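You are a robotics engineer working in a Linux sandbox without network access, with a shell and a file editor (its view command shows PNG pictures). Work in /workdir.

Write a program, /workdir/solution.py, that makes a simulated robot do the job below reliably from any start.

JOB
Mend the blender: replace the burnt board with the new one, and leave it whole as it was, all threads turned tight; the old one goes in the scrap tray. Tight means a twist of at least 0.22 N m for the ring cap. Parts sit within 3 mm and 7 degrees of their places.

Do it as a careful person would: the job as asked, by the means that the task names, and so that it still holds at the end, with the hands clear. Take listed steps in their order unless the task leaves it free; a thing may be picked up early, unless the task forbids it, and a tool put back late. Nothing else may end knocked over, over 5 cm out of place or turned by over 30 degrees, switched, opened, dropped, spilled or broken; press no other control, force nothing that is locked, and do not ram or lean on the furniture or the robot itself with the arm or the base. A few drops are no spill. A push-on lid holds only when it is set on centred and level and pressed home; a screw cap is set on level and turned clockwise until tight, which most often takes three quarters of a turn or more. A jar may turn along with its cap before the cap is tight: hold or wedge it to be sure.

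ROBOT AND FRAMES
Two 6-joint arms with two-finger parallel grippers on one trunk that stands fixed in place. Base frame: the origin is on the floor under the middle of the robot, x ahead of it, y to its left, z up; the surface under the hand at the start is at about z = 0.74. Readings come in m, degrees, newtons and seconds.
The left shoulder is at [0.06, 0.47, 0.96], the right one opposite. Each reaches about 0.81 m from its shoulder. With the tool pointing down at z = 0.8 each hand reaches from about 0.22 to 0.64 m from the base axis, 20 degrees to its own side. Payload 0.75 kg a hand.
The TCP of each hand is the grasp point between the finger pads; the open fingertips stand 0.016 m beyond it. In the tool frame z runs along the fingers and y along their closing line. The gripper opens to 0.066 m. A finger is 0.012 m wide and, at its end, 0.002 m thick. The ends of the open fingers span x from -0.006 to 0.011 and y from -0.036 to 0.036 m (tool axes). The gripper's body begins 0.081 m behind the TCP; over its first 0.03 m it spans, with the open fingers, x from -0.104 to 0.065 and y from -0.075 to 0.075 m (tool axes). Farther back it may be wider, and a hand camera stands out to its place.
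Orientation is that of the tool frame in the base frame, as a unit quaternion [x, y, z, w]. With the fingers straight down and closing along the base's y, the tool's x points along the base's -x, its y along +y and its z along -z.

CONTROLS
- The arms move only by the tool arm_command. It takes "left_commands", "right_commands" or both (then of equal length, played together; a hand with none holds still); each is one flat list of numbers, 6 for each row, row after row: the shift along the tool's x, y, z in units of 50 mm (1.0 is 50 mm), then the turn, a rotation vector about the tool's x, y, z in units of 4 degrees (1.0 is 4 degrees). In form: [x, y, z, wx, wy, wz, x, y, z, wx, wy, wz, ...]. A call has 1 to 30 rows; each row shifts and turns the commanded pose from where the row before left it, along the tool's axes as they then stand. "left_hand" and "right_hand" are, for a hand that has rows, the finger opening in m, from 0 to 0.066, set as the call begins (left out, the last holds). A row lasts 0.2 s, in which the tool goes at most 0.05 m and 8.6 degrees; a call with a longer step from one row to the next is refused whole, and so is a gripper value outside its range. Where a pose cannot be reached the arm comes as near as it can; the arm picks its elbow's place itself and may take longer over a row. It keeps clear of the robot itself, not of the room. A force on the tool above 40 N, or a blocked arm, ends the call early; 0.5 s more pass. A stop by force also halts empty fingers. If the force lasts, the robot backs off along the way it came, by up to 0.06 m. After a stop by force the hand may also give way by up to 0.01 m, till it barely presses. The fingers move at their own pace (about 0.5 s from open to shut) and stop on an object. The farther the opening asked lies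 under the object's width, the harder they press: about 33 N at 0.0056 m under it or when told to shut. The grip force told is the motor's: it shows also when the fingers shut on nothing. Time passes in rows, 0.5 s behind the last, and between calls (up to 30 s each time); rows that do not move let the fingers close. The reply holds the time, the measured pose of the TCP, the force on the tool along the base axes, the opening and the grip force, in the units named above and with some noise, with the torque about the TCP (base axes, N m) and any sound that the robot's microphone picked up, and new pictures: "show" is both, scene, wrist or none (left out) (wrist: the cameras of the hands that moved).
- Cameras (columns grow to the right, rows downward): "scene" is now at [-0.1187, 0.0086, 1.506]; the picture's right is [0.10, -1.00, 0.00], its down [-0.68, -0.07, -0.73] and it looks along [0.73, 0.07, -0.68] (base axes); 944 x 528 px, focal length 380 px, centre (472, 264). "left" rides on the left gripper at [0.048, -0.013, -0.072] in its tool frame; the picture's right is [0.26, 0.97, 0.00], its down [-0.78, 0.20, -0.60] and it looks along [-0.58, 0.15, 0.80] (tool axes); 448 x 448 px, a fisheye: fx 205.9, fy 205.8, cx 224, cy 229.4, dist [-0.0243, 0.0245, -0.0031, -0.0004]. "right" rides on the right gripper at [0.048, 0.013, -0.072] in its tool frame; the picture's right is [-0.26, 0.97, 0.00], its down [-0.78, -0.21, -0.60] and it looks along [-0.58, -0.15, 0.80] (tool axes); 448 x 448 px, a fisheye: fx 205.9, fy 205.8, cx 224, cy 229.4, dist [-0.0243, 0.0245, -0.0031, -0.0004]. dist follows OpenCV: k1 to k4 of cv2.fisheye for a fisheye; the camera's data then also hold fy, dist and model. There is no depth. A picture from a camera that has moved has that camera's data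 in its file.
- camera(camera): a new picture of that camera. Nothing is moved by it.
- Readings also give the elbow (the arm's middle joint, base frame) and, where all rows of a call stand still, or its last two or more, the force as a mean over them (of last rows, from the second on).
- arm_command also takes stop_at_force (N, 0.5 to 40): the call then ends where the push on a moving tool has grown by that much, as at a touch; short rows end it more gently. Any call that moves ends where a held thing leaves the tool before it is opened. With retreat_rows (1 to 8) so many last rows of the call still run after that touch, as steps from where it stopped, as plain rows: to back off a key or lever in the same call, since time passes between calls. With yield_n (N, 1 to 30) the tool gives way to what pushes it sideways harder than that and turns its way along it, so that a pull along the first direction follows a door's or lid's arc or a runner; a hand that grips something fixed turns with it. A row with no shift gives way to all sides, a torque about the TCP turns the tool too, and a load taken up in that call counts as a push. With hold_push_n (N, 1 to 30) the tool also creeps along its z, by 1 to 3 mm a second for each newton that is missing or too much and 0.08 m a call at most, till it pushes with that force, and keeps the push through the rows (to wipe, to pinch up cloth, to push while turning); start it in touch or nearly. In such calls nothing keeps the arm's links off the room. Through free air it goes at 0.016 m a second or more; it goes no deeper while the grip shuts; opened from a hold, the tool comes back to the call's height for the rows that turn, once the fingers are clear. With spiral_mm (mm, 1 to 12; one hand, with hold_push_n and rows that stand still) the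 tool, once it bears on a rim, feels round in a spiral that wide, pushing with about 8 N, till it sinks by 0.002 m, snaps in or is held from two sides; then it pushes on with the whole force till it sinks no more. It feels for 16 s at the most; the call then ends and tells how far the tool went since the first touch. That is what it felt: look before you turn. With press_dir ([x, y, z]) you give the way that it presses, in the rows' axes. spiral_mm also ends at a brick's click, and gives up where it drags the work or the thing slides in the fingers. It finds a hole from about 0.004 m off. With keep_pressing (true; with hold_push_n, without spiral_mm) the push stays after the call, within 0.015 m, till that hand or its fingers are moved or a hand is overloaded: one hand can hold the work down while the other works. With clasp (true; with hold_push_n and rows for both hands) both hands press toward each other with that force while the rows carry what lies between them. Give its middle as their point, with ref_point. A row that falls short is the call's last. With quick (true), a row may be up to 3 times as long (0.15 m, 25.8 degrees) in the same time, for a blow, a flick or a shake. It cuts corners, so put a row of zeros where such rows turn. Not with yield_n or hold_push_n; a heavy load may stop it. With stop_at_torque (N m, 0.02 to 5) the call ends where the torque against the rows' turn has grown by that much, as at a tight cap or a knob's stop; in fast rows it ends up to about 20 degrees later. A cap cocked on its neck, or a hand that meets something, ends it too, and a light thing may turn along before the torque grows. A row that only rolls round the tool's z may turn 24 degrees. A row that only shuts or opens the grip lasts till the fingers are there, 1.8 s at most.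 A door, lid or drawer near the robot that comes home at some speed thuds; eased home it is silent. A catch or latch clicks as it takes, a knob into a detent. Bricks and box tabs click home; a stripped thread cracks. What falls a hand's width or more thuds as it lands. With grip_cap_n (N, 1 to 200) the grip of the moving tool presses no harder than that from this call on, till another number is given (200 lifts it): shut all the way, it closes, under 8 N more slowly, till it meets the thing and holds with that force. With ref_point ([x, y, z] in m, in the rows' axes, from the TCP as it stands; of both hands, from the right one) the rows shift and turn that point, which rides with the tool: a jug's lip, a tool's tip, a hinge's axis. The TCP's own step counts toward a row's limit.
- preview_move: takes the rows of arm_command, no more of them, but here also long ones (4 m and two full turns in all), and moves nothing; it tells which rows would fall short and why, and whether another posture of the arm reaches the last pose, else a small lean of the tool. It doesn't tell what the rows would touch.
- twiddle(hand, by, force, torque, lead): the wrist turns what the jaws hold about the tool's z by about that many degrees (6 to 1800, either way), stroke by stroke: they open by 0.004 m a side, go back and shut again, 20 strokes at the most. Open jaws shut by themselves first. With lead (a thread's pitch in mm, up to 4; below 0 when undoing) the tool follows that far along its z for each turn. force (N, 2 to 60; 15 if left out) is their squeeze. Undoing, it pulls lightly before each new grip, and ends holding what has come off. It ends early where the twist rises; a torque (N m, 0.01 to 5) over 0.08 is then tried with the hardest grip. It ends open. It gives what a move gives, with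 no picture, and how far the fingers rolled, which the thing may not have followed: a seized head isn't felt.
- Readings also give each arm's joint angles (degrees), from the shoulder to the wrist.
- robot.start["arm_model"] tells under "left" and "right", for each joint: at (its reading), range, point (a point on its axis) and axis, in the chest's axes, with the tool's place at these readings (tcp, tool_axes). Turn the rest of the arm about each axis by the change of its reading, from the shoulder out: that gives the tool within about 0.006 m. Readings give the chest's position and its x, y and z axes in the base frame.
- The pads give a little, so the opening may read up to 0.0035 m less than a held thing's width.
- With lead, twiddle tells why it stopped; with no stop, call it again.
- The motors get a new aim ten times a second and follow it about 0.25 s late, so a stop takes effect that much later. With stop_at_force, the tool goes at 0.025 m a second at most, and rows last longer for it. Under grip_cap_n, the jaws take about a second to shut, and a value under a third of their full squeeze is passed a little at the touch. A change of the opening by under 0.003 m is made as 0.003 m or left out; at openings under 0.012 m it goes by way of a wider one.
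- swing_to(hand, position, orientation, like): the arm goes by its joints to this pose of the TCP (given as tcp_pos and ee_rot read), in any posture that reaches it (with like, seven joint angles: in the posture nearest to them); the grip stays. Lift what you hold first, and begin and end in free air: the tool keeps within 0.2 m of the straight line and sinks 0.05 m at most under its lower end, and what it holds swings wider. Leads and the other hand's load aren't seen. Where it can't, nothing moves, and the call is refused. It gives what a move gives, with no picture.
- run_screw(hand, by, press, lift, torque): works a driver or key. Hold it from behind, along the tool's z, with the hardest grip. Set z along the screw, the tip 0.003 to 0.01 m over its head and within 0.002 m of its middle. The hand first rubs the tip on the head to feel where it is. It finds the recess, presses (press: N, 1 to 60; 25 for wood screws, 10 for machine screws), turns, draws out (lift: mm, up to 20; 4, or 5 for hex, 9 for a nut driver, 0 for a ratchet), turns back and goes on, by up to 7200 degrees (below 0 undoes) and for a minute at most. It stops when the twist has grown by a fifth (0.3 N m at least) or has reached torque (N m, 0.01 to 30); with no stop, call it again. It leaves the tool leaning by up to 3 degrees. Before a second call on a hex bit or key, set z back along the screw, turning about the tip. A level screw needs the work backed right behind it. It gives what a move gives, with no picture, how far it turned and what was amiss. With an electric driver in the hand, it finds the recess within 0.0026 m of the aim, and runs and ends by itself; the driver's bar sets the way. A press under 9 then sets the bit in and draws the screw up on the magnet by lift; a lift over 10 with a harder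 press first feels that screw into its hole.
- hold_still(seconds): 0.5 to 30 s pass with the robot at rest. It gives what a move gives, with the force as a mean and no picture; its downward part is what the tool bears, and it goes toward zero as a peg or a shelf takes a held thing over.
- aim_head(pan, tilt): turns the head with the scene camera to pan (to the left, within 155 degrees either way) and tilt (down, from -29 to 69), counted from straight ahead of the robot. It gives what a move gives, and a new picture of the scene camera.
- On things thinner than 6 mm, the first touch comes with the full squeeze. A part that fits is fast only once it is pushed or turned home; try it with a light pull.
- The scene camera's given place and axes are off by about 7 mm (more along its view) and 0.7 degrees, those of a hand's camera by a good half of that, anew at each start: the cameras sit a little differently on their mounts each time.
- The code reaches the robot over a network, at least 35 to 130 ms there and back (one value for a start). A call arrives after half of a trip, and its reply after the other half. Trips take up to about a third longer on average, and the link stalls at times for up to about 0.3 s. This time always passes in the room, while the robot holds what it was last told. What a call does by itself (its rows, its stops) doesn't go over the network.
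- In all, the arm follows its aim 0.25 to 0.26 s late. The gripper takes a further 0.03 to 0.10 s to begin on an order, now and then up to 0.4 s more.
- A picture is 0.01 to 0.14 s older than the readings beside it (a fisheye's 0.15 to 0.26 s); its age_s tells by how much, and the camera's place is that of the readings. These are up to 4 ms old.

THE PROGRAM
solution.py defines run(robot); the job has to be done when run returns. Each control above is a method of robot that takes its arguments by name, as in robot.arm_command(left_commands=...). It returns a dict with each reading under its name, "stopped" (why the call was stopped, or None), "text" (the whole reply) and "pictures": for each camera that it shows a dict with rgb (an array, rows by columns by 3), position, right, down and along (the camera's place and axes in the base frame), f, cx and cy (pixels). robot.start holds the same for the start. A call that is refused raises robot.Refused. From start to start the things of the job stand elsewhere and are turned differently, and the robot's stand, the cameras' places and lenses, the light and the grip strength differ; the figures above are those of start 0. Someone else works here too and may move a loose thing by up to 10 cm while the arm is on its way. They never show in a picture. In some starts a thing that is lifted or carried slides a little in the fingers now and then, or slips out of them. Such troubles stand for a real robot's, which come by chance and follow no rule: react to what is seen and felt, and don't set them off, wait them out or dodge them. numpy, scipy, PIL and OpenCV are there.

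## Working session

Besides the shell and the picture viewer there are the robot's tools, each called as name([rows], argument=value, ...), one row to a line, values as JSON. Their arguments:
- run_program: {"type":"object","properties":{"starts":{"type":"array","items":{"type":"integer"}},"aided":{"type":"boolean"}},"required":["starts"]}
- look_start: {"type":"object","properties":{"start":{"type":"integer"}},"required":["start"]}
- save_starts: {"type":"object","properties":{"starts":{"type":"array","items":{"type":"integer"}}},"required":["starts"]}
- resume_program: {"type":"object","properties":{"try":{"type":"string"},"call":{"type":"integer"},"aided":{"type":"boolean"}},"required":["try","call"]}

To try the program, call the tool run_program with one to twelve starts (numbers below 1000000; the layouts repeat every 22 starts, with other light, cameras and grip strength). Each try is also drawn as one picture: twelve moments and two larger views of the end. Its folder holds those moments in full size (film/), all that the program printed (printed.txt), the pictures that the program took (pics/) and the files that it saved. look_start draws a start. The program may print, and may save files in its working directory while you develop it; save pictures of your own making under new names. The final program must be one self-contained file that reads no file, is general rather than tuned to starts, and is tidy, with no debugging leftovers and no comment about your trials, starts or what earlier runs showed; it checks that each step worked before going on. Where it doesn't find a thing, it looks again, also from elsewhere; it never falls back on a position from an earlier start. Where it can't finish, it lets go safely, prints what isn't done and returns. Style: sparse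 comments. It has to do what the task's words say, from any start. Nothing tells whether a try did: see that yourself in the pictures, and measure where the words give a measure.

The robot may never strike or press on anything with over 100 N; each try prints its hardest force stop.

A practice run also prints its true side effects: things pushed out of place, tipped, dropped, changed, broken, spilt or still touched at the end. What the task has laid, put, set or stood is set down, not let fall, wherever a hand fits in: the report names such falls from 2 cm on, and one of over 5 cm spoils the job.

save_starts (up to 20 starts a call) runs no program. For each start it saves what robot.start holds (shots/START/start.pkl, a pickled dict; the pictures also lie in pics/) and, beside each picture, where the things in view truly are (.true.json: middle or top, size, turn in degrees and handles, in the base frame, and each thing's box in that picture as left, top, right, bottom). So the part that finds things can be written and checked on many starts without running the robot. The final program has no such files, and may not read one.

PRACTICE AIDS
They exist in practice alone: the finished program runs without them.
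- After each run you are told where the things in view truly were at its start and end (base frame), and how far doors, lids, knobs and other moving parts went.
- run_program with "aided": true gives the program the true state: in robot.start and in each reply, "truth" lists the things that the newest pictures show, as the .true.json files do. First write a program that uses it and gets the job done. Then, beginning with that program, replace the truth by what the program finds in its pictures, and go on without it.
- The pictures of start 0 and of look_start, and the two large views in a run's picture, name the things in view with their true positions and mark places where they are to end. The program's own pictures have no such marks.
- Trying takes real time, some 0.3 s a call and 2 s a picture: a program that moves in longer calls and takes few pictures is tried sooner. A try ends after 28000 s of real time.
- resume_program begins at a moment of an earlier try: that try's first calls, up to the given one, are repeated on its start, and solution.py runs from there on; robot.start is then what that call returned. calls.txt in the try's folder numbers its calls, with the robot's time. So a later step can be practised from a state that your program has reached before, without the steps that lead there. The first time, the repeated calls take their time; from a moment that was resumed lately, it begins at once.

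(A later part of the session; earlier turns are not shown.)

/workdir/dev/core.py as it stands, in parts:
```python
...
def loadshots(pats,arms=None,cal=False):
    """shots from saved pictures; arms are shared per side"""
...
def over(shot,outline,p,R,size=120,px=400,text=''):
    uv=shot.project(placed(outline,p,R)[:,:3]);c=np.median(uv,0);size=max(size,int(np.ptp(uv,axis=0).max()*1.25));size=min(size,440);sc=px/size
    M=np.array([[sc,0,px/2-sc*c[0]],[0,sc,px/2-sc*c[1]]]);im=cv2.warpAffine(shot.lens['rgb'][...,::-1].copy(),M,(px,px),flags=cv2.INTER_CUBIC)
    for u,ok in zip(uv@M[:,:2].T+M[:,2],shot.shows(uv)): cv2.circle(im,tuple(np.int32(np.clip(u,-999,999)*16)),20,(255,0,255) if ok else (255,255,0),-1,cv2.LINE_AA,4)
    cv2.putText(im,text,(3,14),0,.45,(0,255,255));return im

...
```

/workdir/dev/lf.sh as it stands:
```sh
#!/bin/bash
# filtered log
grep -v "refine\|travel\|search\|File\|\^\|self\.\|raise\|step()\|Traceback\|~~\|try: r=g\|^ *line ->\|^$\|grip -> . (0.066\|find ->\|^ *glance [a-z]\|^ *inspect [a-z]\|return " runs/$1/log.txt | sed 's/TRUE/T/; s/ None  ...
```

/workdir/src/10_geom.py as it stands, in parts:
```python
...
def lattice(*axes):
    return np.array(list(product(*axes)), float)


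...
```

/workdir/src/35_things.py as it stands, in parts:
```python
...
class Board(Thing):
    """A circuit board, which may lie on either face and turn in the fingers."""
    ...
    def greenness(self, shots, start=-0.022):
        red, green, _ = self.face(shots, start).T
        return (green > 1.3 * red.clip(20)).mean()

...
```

```bash
cd /workdir && cat dev/state.py; cat dev/m.py; cat dev/core.py; ls runs/08[1-5]*/p*_fitboard.pkl | wc -l
```

```text
import sys;sys.path.insert(0,'/workdir/dev')
import core
from core import *
def state(run,step,pic=-1):
    """job at a checkpoint, with things as in a later picture"""
    job=pickle.load(open(f'/workdir/runs/{run}/ck_{step}.pkl','rb'))[1]
    d=pickle.load(open(sorted(glob.glob(f'/workdir/runs/{run}/p[0-9]*.pkl'))[pic],'rb'))
    for t in job.things: t.p,t.R,_=d['things'][t.name];t.arm=None
    JOB[0]=job;return job
import sys,pickle,glob,cv2,numpy as np
fs=[f for p in sys.argv[2:] for f in sorted(glob.glob(p))]
ims=[]
for f in fs:
    d=pickle.load(open(f,'rb'));im=d['pic']['rgb'][...,::-1].copy()
    im=cv2.resize(im,(448,448));cv2.putText(im,f.split('/')[-1][:26],(3,14),0,.45,(0,255,255));ims.append(im)
n=int(sys.argv[1])
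while len(ims)%n: ims.append(ims[0]*0)
cv2.imwrite('/tmp/a.png',np.vstack([np.hstack(ims[i:i+n]) for i in range(0,len(ims),n)]))
import os,glob,pickle,sys,time,traceback,functools
for f in sorted(glob.glob('/workdir/src/*.py')): exec(compile(open(f).read(),f,'exec'))
np.set_printoptions(precision=4, suppress=True, linewidth=200)
VERB=[0];COUNT=[0];TAG=[''];LOG=[None];DEPTH=[0];JOB=[None]
def log(*a):
    if LOG[0]: print('  '*DEPTH[0]+' '.join(str(x) for x in a),file=LOG[0],flush=True)
def mm(v): return '('+' '.join('%.1f'%(x*1e3) for x in np.ravel(v))+')'
def ang(R): return '[yaw %.1f z %s]'%(bearing(R[:,0]) if abs(R[2,0])<.7 else bearing(R[:,2]),np.degrees(np.arcsin(R[2].clip(-1,1))).round(1))
TRUE={'knob':'top knob','shell':'handle shell','open body':'blender body','blender':'blender body'}
def truth(r,name):
    for t in r.get('truth') or []:
        if t['name']==TRUE.get(name,name) and 'centre' in t: return t
def tr(thing):
    t=truth(JOB[0].left.readings,thing.name)
    return '' if not t else 'TRUE %s yaw %s tilt %s z %s'%(t['centre'],t['yaw'],t['tilt'],t['foot_top_z'])
def say(thing): return thing.name+(' ?' if thing.p is None else ' '+mm(thing.p)+ang(thing.R))+' '+tr(thing)
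def dump(shot,readings,tag):
    a=shot.arm;j=JOB[0]
    d=dict(pic=shot.lens,cam=a.side if a else 'scene',tag=tag,truth=readings.get('truth'),read={k:v for k,v in readings.items() if k not in('pictures','text','truth')},cal=a and (a.offset.copy(),a.shift.copy(),a.eye),
           things=j and {t.name:(t.p,t.R,t.grasp if t.arm else None) for t in j.things})
    pickle.dump(d,open(f'p{COUNT[0]:03d}_{d["cam"]}_{tag}.pkl','wb'));shot.name=COUNT[0];COUNT[0]+=1
_look=Arm.look
def look(self):
    s=_look(self);f=sys._getframe(1)
    while f.f_code.co_name in('wrapper','look'): f=f.f_back
    t=f.f_locals.get('thing') or f.f_locals.get('part');dump(s,self.readings,f.f_code.co_name.strip('<>').replace('_','')+('-'+t.name.split()[0] if t else ''));log('pic',s.name);return s
Arm.look=look
def traced(cls,name,before=None,after=None):
    g=getattr(cls,name)
    def wrapper(self,*a,**k):
        if before: log(name,before(self,*a,**k))
        DEPTH[0]+=bool(before)
        try: r=g(self,*a,**k)
        finally: DEPTH[0]-=bool(before)
        if after: log(name,'->',after(self,r,*a,**k))
        return r
    wrapper.__name__=name;setattr(cls,name,wrapper)
def instrument():
    F=lambda s:'F %s Tz %.2f'%(s.read('wrist_force'),s.read('wrist_torque')[2])
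    traced(Arm,'line',after=lambda s,r,p,*a,**k:s.side[0]+' '+mm(p)+' err '+mm(r)+' '+F(s)+(' lag %s'%(np.degrees(s.joints()-s.command).round(2)) if VERB[0] else ''))
    traced(Arm,'lower',lambda s,p,*a,**k:mm(p),lambda s,r,*a,**k:mm(r))
    traced(Arm,'grip',after=lambda s,r,*a,**k:'%s %s %.4f %sN'%(s.side[0],a,r,s.read('grip_force')))
    traced(Arm,'travel',after=lambda s,r,p,*a,**k:s.side[0]+' '+mm(p)+' err '+mm(s.pose()[0]-p)+' q '+str(np.degrees(s.joints()).round()))
    traced(Job,'wind',after=lambda s,r,g,a,b,*x,**k:tr(s.ring)[25:40]+tr(s.shell)[25:40]+'%d %d off %s '%(a,b,mm(s.left.pose()[0]+s.left.pose()[1]@PAD-s.ring.p-g[0]))+F(s.left)+' T6 %.2f'%(s.left.read('wrist_torque')@s.left.pose()[1][:,2])+' lag6 %.1f w %.4f'%(np.degrees(s.left.joints()-s.left.command)[5],s.left.read('grip_width')))
    for n in 'inspect glance take close_on'.split():
        if hasattr(Job,n): traced(Job,n,lambda s,a,t,*x,**k:say(t),lambda s,r,a,t,*x,**k:'%s %s'%(r,say(t)))
    for n in 'find check_hold put seat pull_off let_go'.split():
        if hasattr(Job,n): traced(Job,n,lambda s,t,*x,**k:t.name+(' grasp '+mm(t.grasp[0]) if t.arm else ''),lambda s,r,t,*x,**k:'%s %s'%('' if isinstance(r,Shot) else r,say(t))+(' grasp '+mm(t.grasp[0]) if t.arm else ''))
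    for n in('refine','search','calibrate'):
        def w(*a,_g=globals()[n],_n=n,**k):
            r=_g(*a,**k)
            if _n=='refine': log('refine %.2f'%r[0],'moved',mm(r[1]-a[2]),np.degrees(rotvec(a[3].T@r[2])).round(1))
            elif _n=='search': log('search',[('%.2f'%x[0],mm(x[1]),round(bearing(x[2][:,0]))) for x in r])
            else: log('calibrate',np.degrees(a[0].offset).round(1),mm(a[0].shift),mm(a[0].eye[0]),len(r))
            return r
        globals()[n]=w
class Proxy:
    def __init__(s,robot,n=0): s.robot,s.n,s.start,s.Refused=robot,n,robot.start,robot.Refused
    def __getattr__(s,k):
        def f(**kw):
            try: r=getattr(s.robot,k)(**kw);s.n+=1
            except s.Refused as e: s.n+=1;log('!! refused',k,str(e)[:200]);raise
            for l in r['text'].splitlines():
                if l.split(':')[0] not in r or l.startswith('heard'): log('!!',l[:300])
            if r.get('stopped'): log('!! stopped',r['stopped'])
            return r
        return f
def checkpoint(job,robot,name):
    keep=job.close_ups;job.close_ups=[]
    for a in job.arms: a.robot=None
    r=job.left.readings;pics=r.pop('pictures',None)
    pickle.dump((robot.n,job),open(f'ck_{name}.pkl','wb'));log('== CHECKPOINT',name,'call',robot.n,'t',r['t'],'real %.0f'%(time.time()-T0),'cpu %.0f'%time.process_time())
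    job.close_ups=keep;r['pictures']=pics
    for a in job.arms: a.robot=robot
T0=time.time()
def develop(robot,resume=None,until=None,extra=None,begin=None,prepare=None):
    LOG[0]=open('log.txt','w');instrument();robot=Proxy(robot);first=None
    if robot.start['t']>1 and not resume:
        best=[]
        for f in glob.glob('/workdir/runs/*/log.txt'):
            for l in open(f):
                if 'CHECKPOINT' in l: w=l.split();best.append((abs(float(w[6])-robot.start['t']),f.split('/')[-2],w[2]))
        def gap(b):
            r=pickle.load(open('/workdir/runs/%s/ck_%s.pkl'%b[1:],'rb'))[1].left.readings
            return b[0]*.001+sum(norm(np.subtract(r[k],robot.start[k])) for k in('left_tcp_pos','right_tcp_pos'))
        resume=min(sorted(best)[:6],key=gap)[1:];print('resuming',resume)
    if resume:
        robot.n,job=pickle.load(open('/workdir/runs/%s/ck_%s.pkl'%resume,'rb'));first=resume[1];job.left.readings.update(robot.start)
        for a in job.arms: a.robot=robot
        fresh=Job(type('R',(),dict(start=pickle.load(open('/workdir/shots/0/start.pkl','rb')))))
        for a,b in zip(job.things,fresh.things):
            a.__class__=b.__class__;a.outline,a.rough,a.solid=b.outline,b.rough,b.solid
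            for k in("looks","outlines","diameter","depth"):
                if hasattr(b,k): setattr(a,k,getattr(b,k))
            for k,v in b.__dict__.items(): a.__dict__.setdefault(k,v)
        for k,v in fresh.__dict__.items(): job.__dict__.setdefault(k,v)
    else: job=Job(robot)
    JOB[0]=job;steps=job.steps();names=[s.__name__ for s in steps];first=begin or first
    if prepare: prepare(job,robot)
    try:
        for step in steps[names.index(first) if first else 0:]:
            checkpoint(job,robot,step.__name__)
            if step.__name__==until: break
            if not job.persist(step): raise Trouble('given up')
        if extra: extra(job,robot)
        print('DONE',job.left.readings['t'],robot.n,COUNT[0])
    except Exception as e:
        log(traceback.format_exc());print('FAILED in',step.__name__,repr(e)[:200]);job.left.look()
def loadshots(pats,arms=None,cal=False):
    """shots from saved pictures; arms are shared per side"""
    arms={} if arms is None else arms;out=[]
    for pat in [pats] if isinstance(pats,str) else pats:
        for f in sorted(glob.glob(pat)):
            d=pickle.load(open(f,'rb'));h=d['cam'];a=None
            if h!='scene':
                r=dict(d['read'],pictures={h:d['pic']})
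                if h not in arms: arms[h]=Arm(None,r,h)
                a=arms[h];a.readings=r
                if cal: a.offset,a.shift,a.eye=d['cal']
            s=Shot(d['pic'],a);s.truth=d['truth'];s.name=f;s.things=d.get('things');out.append(s)
    return out
def rect(shot,p,R,w,h,step=.0001):
    G=np.stack(np.meshgrid(np.arange(-w/2,w/2,step),np.arange(h/2,-h/2,-step),[0]),-1)[:,:,0]
    im=cv2.remap(shot.lens['rgb'][...,::-1].copy(),np.float32(shot.project(G@R.T+p)),None,cv2.INTER_CUBIC)
    for k in np.arange(-int(w/.01),int(w/.01)+1)*.005:
        X=int((k+w/2)/step);cv2.line(im,(X,0),(X,8),(0,255,255));cv2.putText(im,'%d'%round(k*1e3),(X-8,20),0,.35,(0,255,255))
    for k in np.arange(-int(h/.01),int(h/.01)+1)*.005:
        Y=int((h/2-k)/step);cv2.line(im,(0,Y),(8,Y),(0,255,255));cv2.putText(im,'%d'%round(k*1e3),(10,Y+4),0,.35,(0,255,255))
    return im
def over(shot,outline,p,R,size=120,px=400,text=''):
    uv=shot.project(placed(outline,p,R)[:,:3]);c=np.median(uv,0);size=max(size,int(np.ptp(uv,axis=0).max()*1.25));size=min(size,440);sc=px/size
    M=np.array([[sc,0,px/2-sc*c[0]],[0,sc,px/2-sc*c[1]]]);im=cv2.warpAffine(shot.lens['rgb'][...,::-1].copy(),M,(px,px),flags=cv2.INTER_CUBIC)
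    for u,ok in zip(uv@M[:,:2].T+M[:,2],shot.shows(uv)): cv2.circle(im,tuple(np.int32(np.clip(u,-999,999)*16)),20,(255,0,255) if ok else (255,255,0),-1,cv2.LINE_AA,4)
    cv2.putText(im,text,(3,14),0,.45,(0,255,255));return im

def slips(chance=.3,only=None,seed=0,span=(3,32)):
    """development only: lets held things go in mid-carry, to exercise the recovery"""
    def prepare(job,robot):
        rng=np.random.default_rng(int(np.asarray(robot.start['pictures']['left']['rgb'],np.int64).sum())+seed if robot.start.get('pictures') and 'left' in robot.start['pictures'] else seed)
        S=dict(left=None,step=None,fired=set());_lift,_persist,_let,inner=Job.lift,Job.persist,Job.let_go,robot.robot
        def persist(s,step): S['step']=step.__name__;return _persist(s,step)
        def lift(s,thing,*a,**k):
            key=S['step']
            if key not in S['fired'] and S['left'] is None:
                S['fired'].add(key)
                if rng.random()<(chance if only is None else only.get(key,0)): S['left']=int(rng.integers(*span));S['arm']=thing.arm.side
            return _lift(s,thing,*a,**k)
        def let_go(s,*a,**k): S['left']=None;return _let(s,*a,**k)
        Job.lift,Job.persist,Job.let_go=lift,persist,let_go
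        class Dropper:
            Refused=inner.Refused
            def __getattr__(s,k): return getattr(inner,k)
            def arm_command(s,**kw):
                key=S.get('arm','')+'_commands'
                if S['left'] is None or key not in kw: return inner.arm_command(**kw)
                rows=np.reshape(kw[key],(-1,6));moving=np.cumsum(abs(rows).max(1)>1e-6)
                if moving[-1]<S['left']: S['left']-=moving[-1];return inner.arm_command(**kw)
                n=int(np.argmax(moving>=S['left']))+1;S['left']=None;side=S['arm']
                r=inner.arm_command(**{key:rows[:n].ravel().tolist()})
                inner.arm_command(**{key:[0.]*18,side+'_hand':min(r[side+'_grip_width']+.008,OPEN)})
                r=inner.arm_command(**{key:[0.]*18,side+'_hand':0.});robot.n+=2
                p=np.array(r[side+'_tcp_pos']);print('  [drop]',S['step'],mm(p),'rel',mm(p-job.nest.p),'w %.3f'%r[side+'_grip_width']);log('!! DROP',mm(p))
                arm=getattr(job,side);arm.readings.update(r);arm.resync();r=dict(arm.readings)
                return dict(r,stopped='dropped')
        robot.robot=Dropper()
    return prepare
37
```

```bash
cd /workdir && cat > dev/slot.py <<'EOF'
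import sys;sys.path.insert(0,'/workdir/dev')
from core import *
fs=sorted(f for p in sys.argv[1:] for f in glob.glob(p));ims=[]
for f in fs:
    s=loadshots(f,cal=True)[0];b=Board('new board',GREEN,GOLD);b.p,b.R,_=s.things['new board']
    face=b.face([s],0)[0].reshape(-1,3);g=b.greenness([s],0)
    print(f.split('/')[1],'%.2f'%g,np.median(face,0).round(),'g/r %.2f'%np.median(face[:,1]/face[:,0].clip(20)),'g/b %.2f'%np.median(face[:,1]/face[:,2].clip(20)))
    pts=np.c_[lattice(np.linspace(0,.012,4),np.linspace(-.011,.011,4),[0]),np.zeros((16,6))]
    im=over(s,b.outline,b.p,b.R,110,200,f.split('/')[1][-12:]+' %.2f'%g);ims.append(im)
n=8
while len(ims)%n: ims.append(ims[0]*0)
cv2.imwrite('/tmp/a.png',np.vstack([np.hstack(ims[i:i+n]) for i in range(0,len(ims),n)]))
EOF
python dev/slot.py 'runs/08[1-5]*/p*_fitboard.pkl'
```

```text
081_start176 0.58 [ 87. 153. 106.] g/r 1.67 g/b 1.47
081_start177 0.58 [ 85. 152.  97.] g/r 1.68 g/b 1.55
081_start178 0.58 [ 75. 146. 100.] g/r 1.67 g/b 1.43
081_start179 0.50 [108. 169. 106.] g/r 1.33 g/b 1.44
081_start180 0.67 [ 71. 149.  86.] g/r 1.84 g/b 1.69
081_start181 0.66 [ 90. 159.  98.] g/r 1.64 g/b 1.58
081_start183 0.66 [ 70. 144.  92.] g/r 2.01 g/b 1.56
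081_start184 0.58 [ 88. 141.  91.] g/r 1.53 g/b 1.46
081_start186 0.58 [ 97. 161. 102.] g/r 1.60 g/b 1.55
081_start188 0.64 [ 96. 154.  99.] g/r 1.51 g/b 1.54
081_start192 0.67 [ 74. 136.  88.] g/r 1.82 g/b 1.54
081_start193 0.58 [107. 173. 114.] g/r 1.48 g/b 1.47
083_start217 0.50 [137. 181. 135.] g/r 1.19 g/b 1.28
083_start220 0.58 [ 80. 134.  89.] g/r 1.59 g/b 1.49
083_start221 0.50 [ 90. 141.  85.] g/r 1.44 g/b 1.50
083_start223 0.58 [107. 186. 126.] g/r 1.72 g/b 1.51
083_start227 0.58 [109. 198. 132.] g/r 1.66 g/b 1.49
083_start229 0.42 [129. 177. 119.] g/r 1.17 g/b 1.41
083_start232 0.66 [ 89. 155. 105.] g/r 1.64 g/b 1.44
083_start237 0.58 [102. 170. 105.] g/r 1.59 g/b 1.62
083_start240 0.58 [106. 176. 113.] g/r 1.65 g/b 1.57
083_start241 0.47 [157. 202. 150.] g/r 1.21 g/b 1.28
084_start243 0.61 [ 88. 148.  93.] g/r 1.51 g/b 1.55
084_start244 0.67 [ 89. 165. 108.] g/r 1.71 g/b 1.46
084_start245 0.67 [ 93. 179. 108.] g/r 1.81 g/b 1.62
084_start247 0.58 [ 99. 171. 103.] g/r 1.60 g/b 1.63
084_start248 0.67 [ 98. 168. 105.] g/r 1.65 g/b 1.57
084_start254 0.58 [102. 178. 123.] g/r 1.66 g/b 1.46
084_start255 0.67 [ 94. 171. 110.] g/r 1.67 g/b 1.55
084_start258 0.50 [113. 158. 105.] g/r 1.27 g/b 1.46
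084_start259 0.58 [121. 174. 125.] g/r 1.53 g/b 1.48
085_start242 0.67 [ 95. 165. 101.] g/r 1.62 g/b 1.58
085_start264 0.58 [113. 195. 133.] g/r 1.61 g/b 1.48
085_start278 0.58 [130. 206. 141.] g/r 1.53 g/b 1.46
085_start286 0.67 [ 54. 126.  76.] g/r 2.34 g/b 1.65
085_start289 0.00 [82. 76. 52.] g/r 0.96 g/b 1.20
085_start300 0.67 [ 99. 184. 129.] g/r 1.80 g/b 1.44
```

View /tmp/a.png

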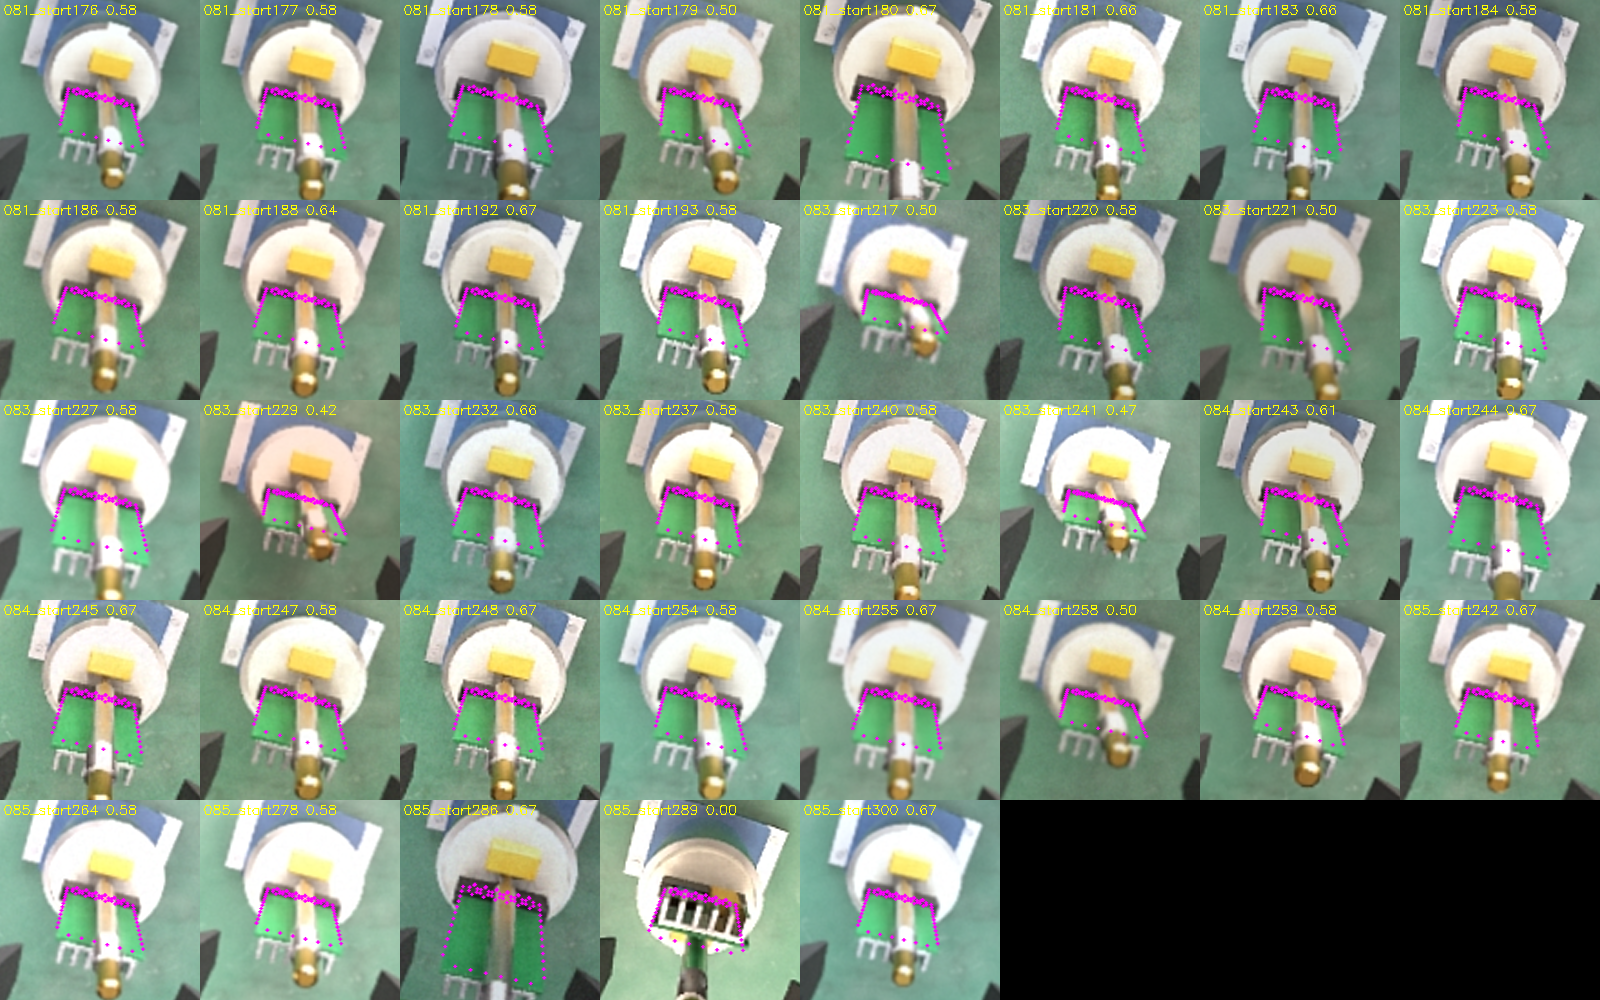

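```bash
cd /workdir && bash dev/lf.sh 085_start262 | awk '/CHECKPOINT scrap_burnt/{f=1} f' | grep -v "settle\|relax\|resync\|steer\|nudge" | cut -c1-165 | head -60; cat src/20_arm.py
```

```text
== CHECKPOINT scrap_burnt call 472 t 958.9 real 372 cpu 28
find scrap tray
    pic 55
    pic 56
  inspect -> True scrap tray (419.2 -281.8 779.1)[yaw 1.4 z [ 0.3 -0.4 89.5]] T [0.41, -0.28, 0.757] yaw -90.0 tilt 0 z [0.74, 0.775]
find burnt board
    pic 57
    pic 58
  inspect -> False burnt board (314.1 -4.0 745.0)[yaw 9.7 z [-70.7 -12.2 -14.7]] T [0.379, -0.077, 0.744] yaw -176.0 tilt 86 z [0.737, 0.751]
    pic 59
    pic 60
  inspect -> True burnt board (383.6 -80.3 749.0)[yaw -83.8 z [-4.2  1.1 85.6]] T [0.379, -0.077, 0.744] yaw -176.0 tilt 86 z [0.737, 0.751]
take burnt board (383.6 -80.3 749.0)[yaw -83.8 z [-4.2  1.1 85.6]] T [0.379, -0.077, 0.744] yaw -176.0 tilt 86 z [0.737, 0.751]
  grip -> r (np.float64(0.048),) 0.0481 0.0N
  pic 61
  glance -> burnt board (383.5 -80.2 749.4)[yaw -83.8 z [-4.1  1.1 85.7]] T [0.379, -0.077, 0.744] yaw -176.0 tilt 86 z [0.737, 0.751]
  lower (382.6 -73.7 760.9)
  lower -> (0.0)
  grip -> r (0,) 0.0288 33.3N
take -> burnt board (383.5 -80.2 749.4)[yaw -83.8 z [-4.1  1.1 85.7]] T [0.378, -0.078, 0.744] yaw -176.0 tilt 86 z [0.738, 0.751]
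put burnt board grasp (-11.7 -0.8 -0.3)
  !! DROP (409.2 -189.8 812.8)
  !! stopped dropped
core.Trouble: right arm: dropped
grip -> r (0.016,) 0.0160 0.0N
find scrap tray
    pic 62
    pic 63
  inspect -> True scrap tray (419.1 -281.8 779.2)[yaw 1.4 z [ 0.6 -0.6 89.2]] T [0.41, -0.28, 0.757] yaw -90.0 tilt 0 z [0.74, 0.775]
find burnt board
    pic 64
    pic 65
  inspect -> False burnt board (423.8 -195.6 745.0)[yaw -19.6 z [-1.3 -1.  88.3]] T [0.458, -0.173, 0.745] yaw 95.0 tilt 90 z [0.74, 0.75]
    pic 66
    pic 67
  inspect -> True burnt board (464.7 -173.3 742.8)[yaw 7.1 z [  0.   0. -90.]] T [0.458, -0.173, 0.745] yaw 95.0 tilt 90 z [0.74, 0.75]
take burnt board (464.7 -173.3 742.8)[yaw 7.1 z [  0.   0. -90.]] T [0.458, -0.173, 0.745] yaw 95.0 tilt 90 z [0.74, 0.75]
  pic 68
  glance -> burnt board (464.6 -172.9 743.4)[yaw 6.6 z [  0.    0.1 -89.9]] T [0.458, -0.173, 0.745] yaw 95.0 tilt 90 z [0.74, 0.75]
  lower (464.0 -176.4 758.4)
  lower -> (2.8)
  grip -> r (0,) 0.0349 32.7N
core.Trouble: the fingers have not got the burnt board
grip -> r (0.0509,) 0.0508 0.0N
find scrap tray
    pic 69
    pic 70
  inspect -> True scrap tray (419.0 -281.8 779.5)[yaw 1.4 z [ 0.6 -0.5 89.2]] T [0.41, -0.28, 0.757] yaw -90.0 tilt 0 z [0.74, 0.775]
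find burnt board
    pic 71
    pic 72
  inspect -> True burnt board (470.7 -181.5 742.8)[yaw -8.0 z [ -0.   0. -90.]] T [0.464, -0.181, 0.745] yaw 80.0 tilt 90 z [0.74, 0.75]
take burnt board (470.7 -181.5 742.8)[yaw -8.0 z [ -0.   0. -90.]] T [0.464, -0.181, 0.745] yaw 80.0 tilt 90 z [0.74, 0.75]
  grip -> r (np.float64(0.054742581866874515),) 0.0548 0.0N
  pic 73
  glance -> burnt board (470.8 -181.6 743.2)[yaw -8.3 z [  0.   0. -90.]] T [0.464, -0.181, 0.745] yaw 80.0 tilt 90 z [0.74, 0.75]
  lower (450.5 -180.7 758.2)
  lower -> (4.0)
core.Trouble: the fingers do not get down beside the burnt board
find scrap tray
# Arm kinematics: joint places in the upright zero posture, from the shoulder.
SHOULDER = {"left": np.array([0.06, 0.47, 0.96]), "right": np.array([0.06, -0.47, 0.96])}
HANDED = {"left": -1.0, "right": 1.0}
ELBOW, FOREARM, HAND = np.array([0.0596, 0, 0.3]), 0.3, 0.1997
LINKS = np.array([[0, 0, 0], ELBOW, [0, 0, 0], [0, 0, FOREARM], [0, 0, 0], [0, 0, HAND]])
LIMITS = np.radians([[-172, -101, 14, -172, -102, -172], [172, 69, 175, 172, 123, 172]])
EASY = np.radians([0, 0, 90, 0, 60, 0])

# Hand geometry in tool axes; a finger has its pad at y = 0.
FINGER = np.vstack([lattice((-0.002, 0.009), (0, 0.002), [0.0165]), lattice((-0.016, 0.018), (0, 0.02), [-0.025]),
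                    lattice((-0.028, 0.023), (0, 0.044), (-0.045, -0.081))])
SOLIDS = [
    np.vstack([lattice((-0.032, 0.032), (-0.075, 0.075), (-0.081, -0.125)), lattice([0.045], [0], (-0.081, -0.125))]),
    lattice((-0.108, -0.03), (-0.028, 0.028), (-0.081, -0.15)),
    lattice((0.03, 0.066), (-0.03, 0.03), (-0.062, -0.1)),
    lattice((-0.04, 0.04), (-0.04, 0.04), (-0.125, -0.23)),
]
FINGER_PLANES, *SOLID_PLANES = [ConvexHull(corners).equations for corners in [FINGER] + SOLIDS]
PAD, OPEN = np.array([0.0036, 0, 0.0115]), 0.066


def fingers(width):
    return [(FINGER + EY * width / 2) * [1, side, 1] for side in (1, -1)]


def headroom(p, R):
    """How much lower the gripper's body may come over the table."""
    return p[2] + (np.vstack(SOLIDS) @ R[2]).min() - TABLE - 0.008


def chain(side, q):
    """Tool position, tool axes, joint places and joint axes at the joint angles q."""
    p, R, places, axes = SHOULDER[side], np.eye(3), [], []
    for i, (angle, link) in enumerate(zip(q, LINKS)):
        c, s = np.cos(angle), np.sin(angle)
        places.append(p)
        if i in (0, 3, 5):
            s *= HANDED[side]
            axes.append(R[:, 2] * HANDED[side])
            R = R @ [[c, -s, 0], [s, c, 0], [0, 0, 1]]
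        else:
            axes.append(R[:, 1])
            R = R @ [[c, 0, s], [0, 1, 0], [-s, 0, c]]
        p = p + R @ link
    return p, R, np.array(places), np.array(axes)


def lag(side, q):
    """Reading minus command while a joint moves in its positive and in its negative sense; it grows with the levers."""
    p, _, places, _ = chain(side, q)
    upper, fore, tool = np.diff(np.vstack([places[[0, 2, 4]], p]), axis=0) @ unit((places[4] - places[0]) * FLAT)
    positive = [-0.11, 1.35 * upper + 0.4 * tool, -0.04, -0.05, 0.9 * tool - 0.16, -0.1]
    negative = [0.14, 0.55 + 5.35 * upper + 3.5 * fore + tool, 0.65 + 0.4 * tool, 0.05, 0.3 + 0.65 * tool, 0.1]
    return np.radians([positive, negative])


def inverse(side, p, R):
    """The two sets of joint angles for a tool pose; none if it is out of reach."""
    wrist = p - HAND * R[:, 2] - SHOULDER[side]
    upper, skew = norm(ELBOW), np.arctan2(ELBOW[0], ELBOW[2])
    cosine = (wrist @ wrist - upper**2 - FOREARM**2) / (2 * upper * FOREARM)
    if abs(cosine) > 1:
        return np.zeros((0, 6))
    bend, pan = np.arccos(cosine), np.arctan2(wrist[1], wrist[0])
    rise = np.arctan2(norm(wrist[:2]), wrist[2]) - skew
    rise -= np.arctan2(FOREARM * np.sin(bend), upper + FOREARM * np.cos(bend))
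    M = (turn(EZ * pan) @ turn(EY * (rise + bend + skew))).T @ R
    a, b, c = np.arctan2(M[1, 2], M[0, 2]), np.arccos(np.clip(M[2, 2], -1, 1)), np.arctan2(M[2, 1], -M[2, 0])
    s = HANDED[side]
    return np.array([[s * pan, rise, bend + skew, s * a, b, s * c],
                     [s * pan, rise, bend + skew, s * a + np.pi, -b, s * c + np.pi]])


class Arm:
    """One arm, moved in calibrated coordinates with its joint friction made up for."""

    def __init__(self, robot, readings, side):
        self.robot, self.readings, self.side = robot, readings, side
        self.offset, self.shift = np.zeros(6), np.zeros(3)
        self.command, self.clearing, self.heard = self.joints(), None, ""
        p, R = self.pose()
        lens = readings["pictures"][side]
        self.eye = (lens["position"] - p) @ R, R.T @ np.array([lens["right"], lens["down"], lens["along"]]).T

    def read(self, name):
        return self.readings[f"{self.side}_{name}"]

    def joints(self):
        q = np.radians(np.delete(self.read("joint angles"), 2))
        p, _, places, axes = chain(self.side, q)
        J = np.cross(axes, p - places)
        return q + J @ np.linalg.solve(J.T @ J + 0.03 * np.eye(3), self.read("tcp_pos") - p)

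    def pose(self, q=None):
        p, R, _, _ = chain(self.side, (self.joints() if q is None else q) + self.offset)
        return p + self.shift, R

    def outward(self, p):
        return bearing(p - self.shift - SHOULDER[self.side])

    def solve(self, p, R, near=EASY):
        options = wrap(inverse(self.side, p - self.shift, R) - self.offset, 2 * np.pi)
        options = options[((options > LIMITS[0]) & (options < LIMITS[1])).all(1)]
        return options[abs(options - near).sum(1).argmin()] if len(options) else None

    def reaches(self, *poses):
        """Whether the poses are in reach with room to spare at every joint, the wrist well bent and always one way."""
        q = [self.solve(*pose) for pose in poses]
        if any(angles is None for angles in q):
            return False
        spare, wrist = np.minimum(q - LIMITS[0], LIMITS[1] - q), np.array(q)[:, 4]
        return (spare > np.radians([5, 3, 12, 8, 5, 8])).all() and (wrist * np.sign(wrist[0]) > 0.22).all()

    def ease(self, *poses):
        """The least bend of the elbow in these poses, counted up to an ample one."""
        return min(50, *[np.degrees(self.solve(*pose)[2]) for pose in poses])

    def clearance(self, q, obstacles, width, load=None):
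        """Least distance of hand, load and forearm from the obstacles (points with radii), or the headroom if less."""
        p, R, places, _ = chain(self.side, q + self.offset)
        local = (obstacles[:, :3] - p - self.shift) @ R
        gaps = [outside(FINGER_PLANES, np.c_[local[:, 0], abs(local[:, 1]) - width / 2, local[:, 2]])]
        gaps += [outside(planes, local) for planes in SOLID_PLANES + ([] if load is None else [load.equations])]
        along, seen = unit(places[4] - places[2]), obstacles[:, :3] - self.shift - places[2]
        gaps.append(norm(seen - np.clip(seen @ along, 0, FOREARM)[:, None] * along) - 0.04)
        return np.min(gaps - obstacles[:, 3], initial=headroom(p + self.shift, R))

    def bulk(self):
        """Points with radii that cover the hand and forearm."""
        p, R, places, _ = chain(self.side, self.joints() + self.offset)
        corners = [(a + b) / 2 for solid in SOLIDS + fingers(self.read("grip_width")) for a, b in product(solid, solid)]
        shell, forearm = np.unique(np.round(corners, 2), axis=0) @ R.T + p, np.linspace(*places[[4, 2]], 7)
        return np.vstack([balls(shell + self.shift, 0.008), balls(forearm + self.shift, 0.045)])

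    def rows(self, a, b):
        """The rows from one joint command to another, each with the command at its end."""
        (p, R), (p1, R1) = chain(self.side, a)[:2], chain(self.side, b)[:2]
        row = np.r_[R.T @ (p1 - p) / 0.05, np.degrees(rotvec(R.T @ R1)) / 4]
        if norm(row[:3]) < 0.8 and norm(row[3:]) < 2.1 and abs(b - a).max() < 0.15:
            return [(row, b)]
        return self.rows(a, (a + b) / 2) + self.rows((a + b) / 2, b)

    def send(self, commands, still=2, **options):
        """Plays joint commands as rows of tool motion."""
        stops = [self.command, *commands]
        stops += stops[-1:] * still
        rows = [row for a, b in zip(stops, stops[1:]) for row in self.rows(a, b)]
        for i in range(0, len(rows), 30):
            part, ends = zip(*rows[i:i + 30])
            reply = self.robot.arm_command(**{f"{self.side}_commands": np.ravel(part).tolist()}, **options)
            self.readings.update(reply)
            self.heard += "".join(line for line in reply["text"].splitlines() if line.startswith("heard"))
            self.command = self.joints() if reply["stopped"] else ends[-1]
            if reply["stopped"]:
                raise Trouble(f"{self.side} arm: {reply['stopped']}")

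    def plan(self, poses):
        path = [self.joints()]
        for p, R in poses:
            q = self.solve(p, R, path[-1])
            if q is None or abs(q - path[-1]).max() > 1.5:
                raise Trouble(f"the {self.side} arm cannot reach {p.round(3)}")
            path.append(q)
        return path[1:]

    def track(self, path):
        """Follows joint angles, leading each joint by its friction."""
        at, command, commands, sense = self.joints(), self.command, [], np.zeros(6)
        for q in path:
            moving, lags = np.sign(q - at) * (abs(q - at) > 6e-4), lag(self.side, q)
            lead = np.where(moving > 0, *lags)
            if (moving * (moving - sense)).any():
                commands.append(np.where(moving != 0, at - 0.85 * lead - 0.15 * lags.mean(0), command))
            at, sense = np.where(moving != 0, q, at), np.where(moving != 0, moving, sense)
            command = np.where(moving != 0, q - lead, command)
            commands.append(command)
        self.send(commands)

    def line(self, p, R, step=0.02):
        """Goes straight to a pose; returns by how much the tool stays off it."""
        self.track(self.plan(between(self.pose(), (p, R), step, 5)))
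        return self.pose()[0] - p

    def error(self, p, R, point=PAD):
        at, axes = self.pose()
        return at + axes @ point - p - R @ point

    def bears(self):
        """Whether more pushes the tool up than the joints' friction could feign, which is more at short reach."""
        return self.read("wrist_force")[2] > max(8, 3.8 / norm((self.pose()[0] - SHOULDER[self.side]) * FLAT))

    def twist(self):
        return -self.pose()[1][:, 2] @ self.read("wrist_torque")

    def eased(self, p, R, point):
        """Shoulder and elbow overshoot when they reverse; a pose close to the given one that spares them this."""
        q = self.joints()
        goal, (_, _, places, axes) = self.solve(p, R, q), chain(self.side, q + self.offset)
        J = np.hstack([np.cross(axes, p - self.shift + R @ point - places) / 0.0006, axes / 0.02]).T
        for spared in ([1, 2], [1]) if goal is not None and abs(goal - q).max() < 0.1 else ():
            sense = np.isin(range(6), spared) * (self.command - self.slack(q))
            step = lsq_linear(J, J @ (goal - q), (np.where(sense > 0, 0, -1), np.where(sense < 0, 0, 1)), "bvls")
            if step.cost < 0.5:
                return self.pose(q + step.x)
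        return p, R

    def steer(self, p, R, point, gain=0.3):
        """Goes to a pose and returns the error at a point of the tool; the next move makes up for the miss."""
        aim = self.eased(p, R, point)
        self.line(*aim)
        error, q = self.error(p, R, point), self.joints()
        if not self.bears():
            self.command = self.command + gain * (q - self.solve(*aim, q)) * (2 if norm(error) > 0.006 else 1)
        return error

    def settle(self, p, R, within=0.001, point=PAD):
        for _ in range(4):
            error = norm(self.steer(p, R, point) * [1, 1, 0.6])
            if error < within:
                break
        if error > 0.006:
            raise Trouble(f"the {self.side} hand does not get to {p.round(3)}")

    def lower(self, p, R, to=0.0, point=PAD, step=0.003, guided=0.0):
        """Steps down to a height above a pose, or until the tool bears on something; returns its height."""
        aim = height = self.error(p, R, point)[2]
        for _ in range(int((height - to) / step) + 4):
            aim = max(min(aim, height) - step, to)
            before, height = height, aim + self.steer(p + EZ * aim, R, point, 0.3 * (aim > guided))[2]
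            if height < to + 0.001 or height - aim > 0.007 or (self.bears() and before - height < 0.6 * step):
                break
        return height

    def slack(self, q):
        """The command under which no joint creeps."""
        return q - lag(self.side, q).mean(0)

    def relax(self, **options):
        self.send([self.slack(self.joints())], **options)

    def swing(self, q):
        """Goes to the joint angles by the robot's own planning, after which the command is known exactly."""
        p, R = chain(self.side, q)[:2]
        like = np.insert(np.degrees(q), 2, 0).tolist()
        self.readings.update(self.robot.swing_to(
            hand=self.side, position=p.tolist(), orientation=Rotation.from_matrix(R).as_quat().tolist(), like=like))
        self.command = q

    def resync(self):
        """The robot's commanded pose drifts as rows turn and shift it; this sets it anew where the arm is."""
        with suppress(self.robot.Refused):
            self.swing(self.slack(self.joints()))

    def ascent(self, q, back):
        """Postures that take the hand up, straight or also backward, and in the end over the shoulder."""
        while True:
            yield q
            p, R = self.pose(q)
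            p = p - back * FLAT * R[:, 2]
            wrist = p - self.shift - HAND * R[:, 2] - SHOULDER[self.side]
            spare = np.sqrt(max(0.603**2 - (wrist[2] + 0.03)**2, 0)) - norm(wrist[:2])
            higher = self.solve(p + EZ * 0.03 + unit(wrist * FLAT) * min(spare, 0), R, q)
            if higher is None or abs(higher - q).max() > 0.6 or p[2] > 1.05:
                break
            q = higher
        yield from np.linspace(q, np.r_[q[0], np.radians([-20, 95]), q[3:]], 9)[1:]

    def route(self, goal, obstacles, load):
        """Joint angles that lead to the goal clear of the obstacles, as low as may be."""
        start, width = self.joints(), self.read("grip_width")
        tips = np.vstack(fingers(width) + ([] if load is None else [load.points]))

        def room(q):
            p, R = self.pose(q)
            return min(self.clearance(q, obstacles, width, load), p[2] + (tips @ R[2]).min() - TABLE)

        def clear(q):
            return room(q) >= min(0.025, *[gap - 0.003 + 0.15 * norm(self.pose(q)[0] - p) for gap, p in ends])

        def crossing(a, b):
            """The wrist passes its stretched posture by the pitch joint alone."""
            near = min(a, b, key=lambda q: abs(q[4]))
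            return [a] + [np.r_[near[:4], 0.2 * np.sign(q[4]), near[5]] for q in (a, b) if a[4] * b[4] < 0] + [b]

        ends = [(room(q), self.pose(q)[0]) for q in (start, goal)]
        for back in (0, 0.03):
            up, down = [list(takewhile(lambda q: room(q) > min(gap - 0.004, 0.008), self.ascent(q, back)))
                        for q, (gap, _) in zip((start, goal), ends)]
            for i, j in sorted(product(range(len(up)), range(len(down))), key=lambda pair: sum(pair) + 0.1 * max(pair)):
                stops = crossing(up[i], down[j])
                steps = np.vstack([spaced(a, b, 0.04) for a, b in zip(stops, stops[1:])])
                if all(clear(q) for k in range(8) for q in steps[k::8]):
                    return up[1:i] + stops + down[:j][::-1]
        raise Trouble(f"the {self.side} arm finds no way to {ends[1][1].round(3)}")

    def travel(self, p, R, obstacles, load=None):
        goal = self.solve(p, R)
        if goal is None:
            raise Trouble(f"the {self.side} arm cannot reach {p.round(3)}")
        self.clearing = None
        self.send([self.slack(q) for q in self.route(goal, obstacles, load)])
        if abs(self.joints() - goal).max() > 0.2:
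            self.swing(self.slack(goal))
        self.resync()
        self.clearing = p, R

    def rise(self, z):
        """Goes straight up to a height, or as far as the arm reaches."""
        p, R = self.pose()
        self.track(self.plan(takewhile(self.reaches, between((p, R), (at_height(p, max(z, p[2])), R), 0.007, 5))))

    def withdraw(self):
        """Goes up, and then back to the last pose in free air."""
        if self.clearing:
            self.rise(self.clearing[0][2])
            self.line(*self.clearing, 0.01)

    def grip(self, width):
        self.send([], still=3, **{f"{self.side}_hand": float(width)})
        return self.read("grip_width")

    def loosen(self):
        self.relax()
        self.grip(min(self.read("grip_width") + 0.016, OPEN))

    def look(self):
        self.relax(show="wrist")
        return Shot(self.readings["pictures"][self.side], self)
```

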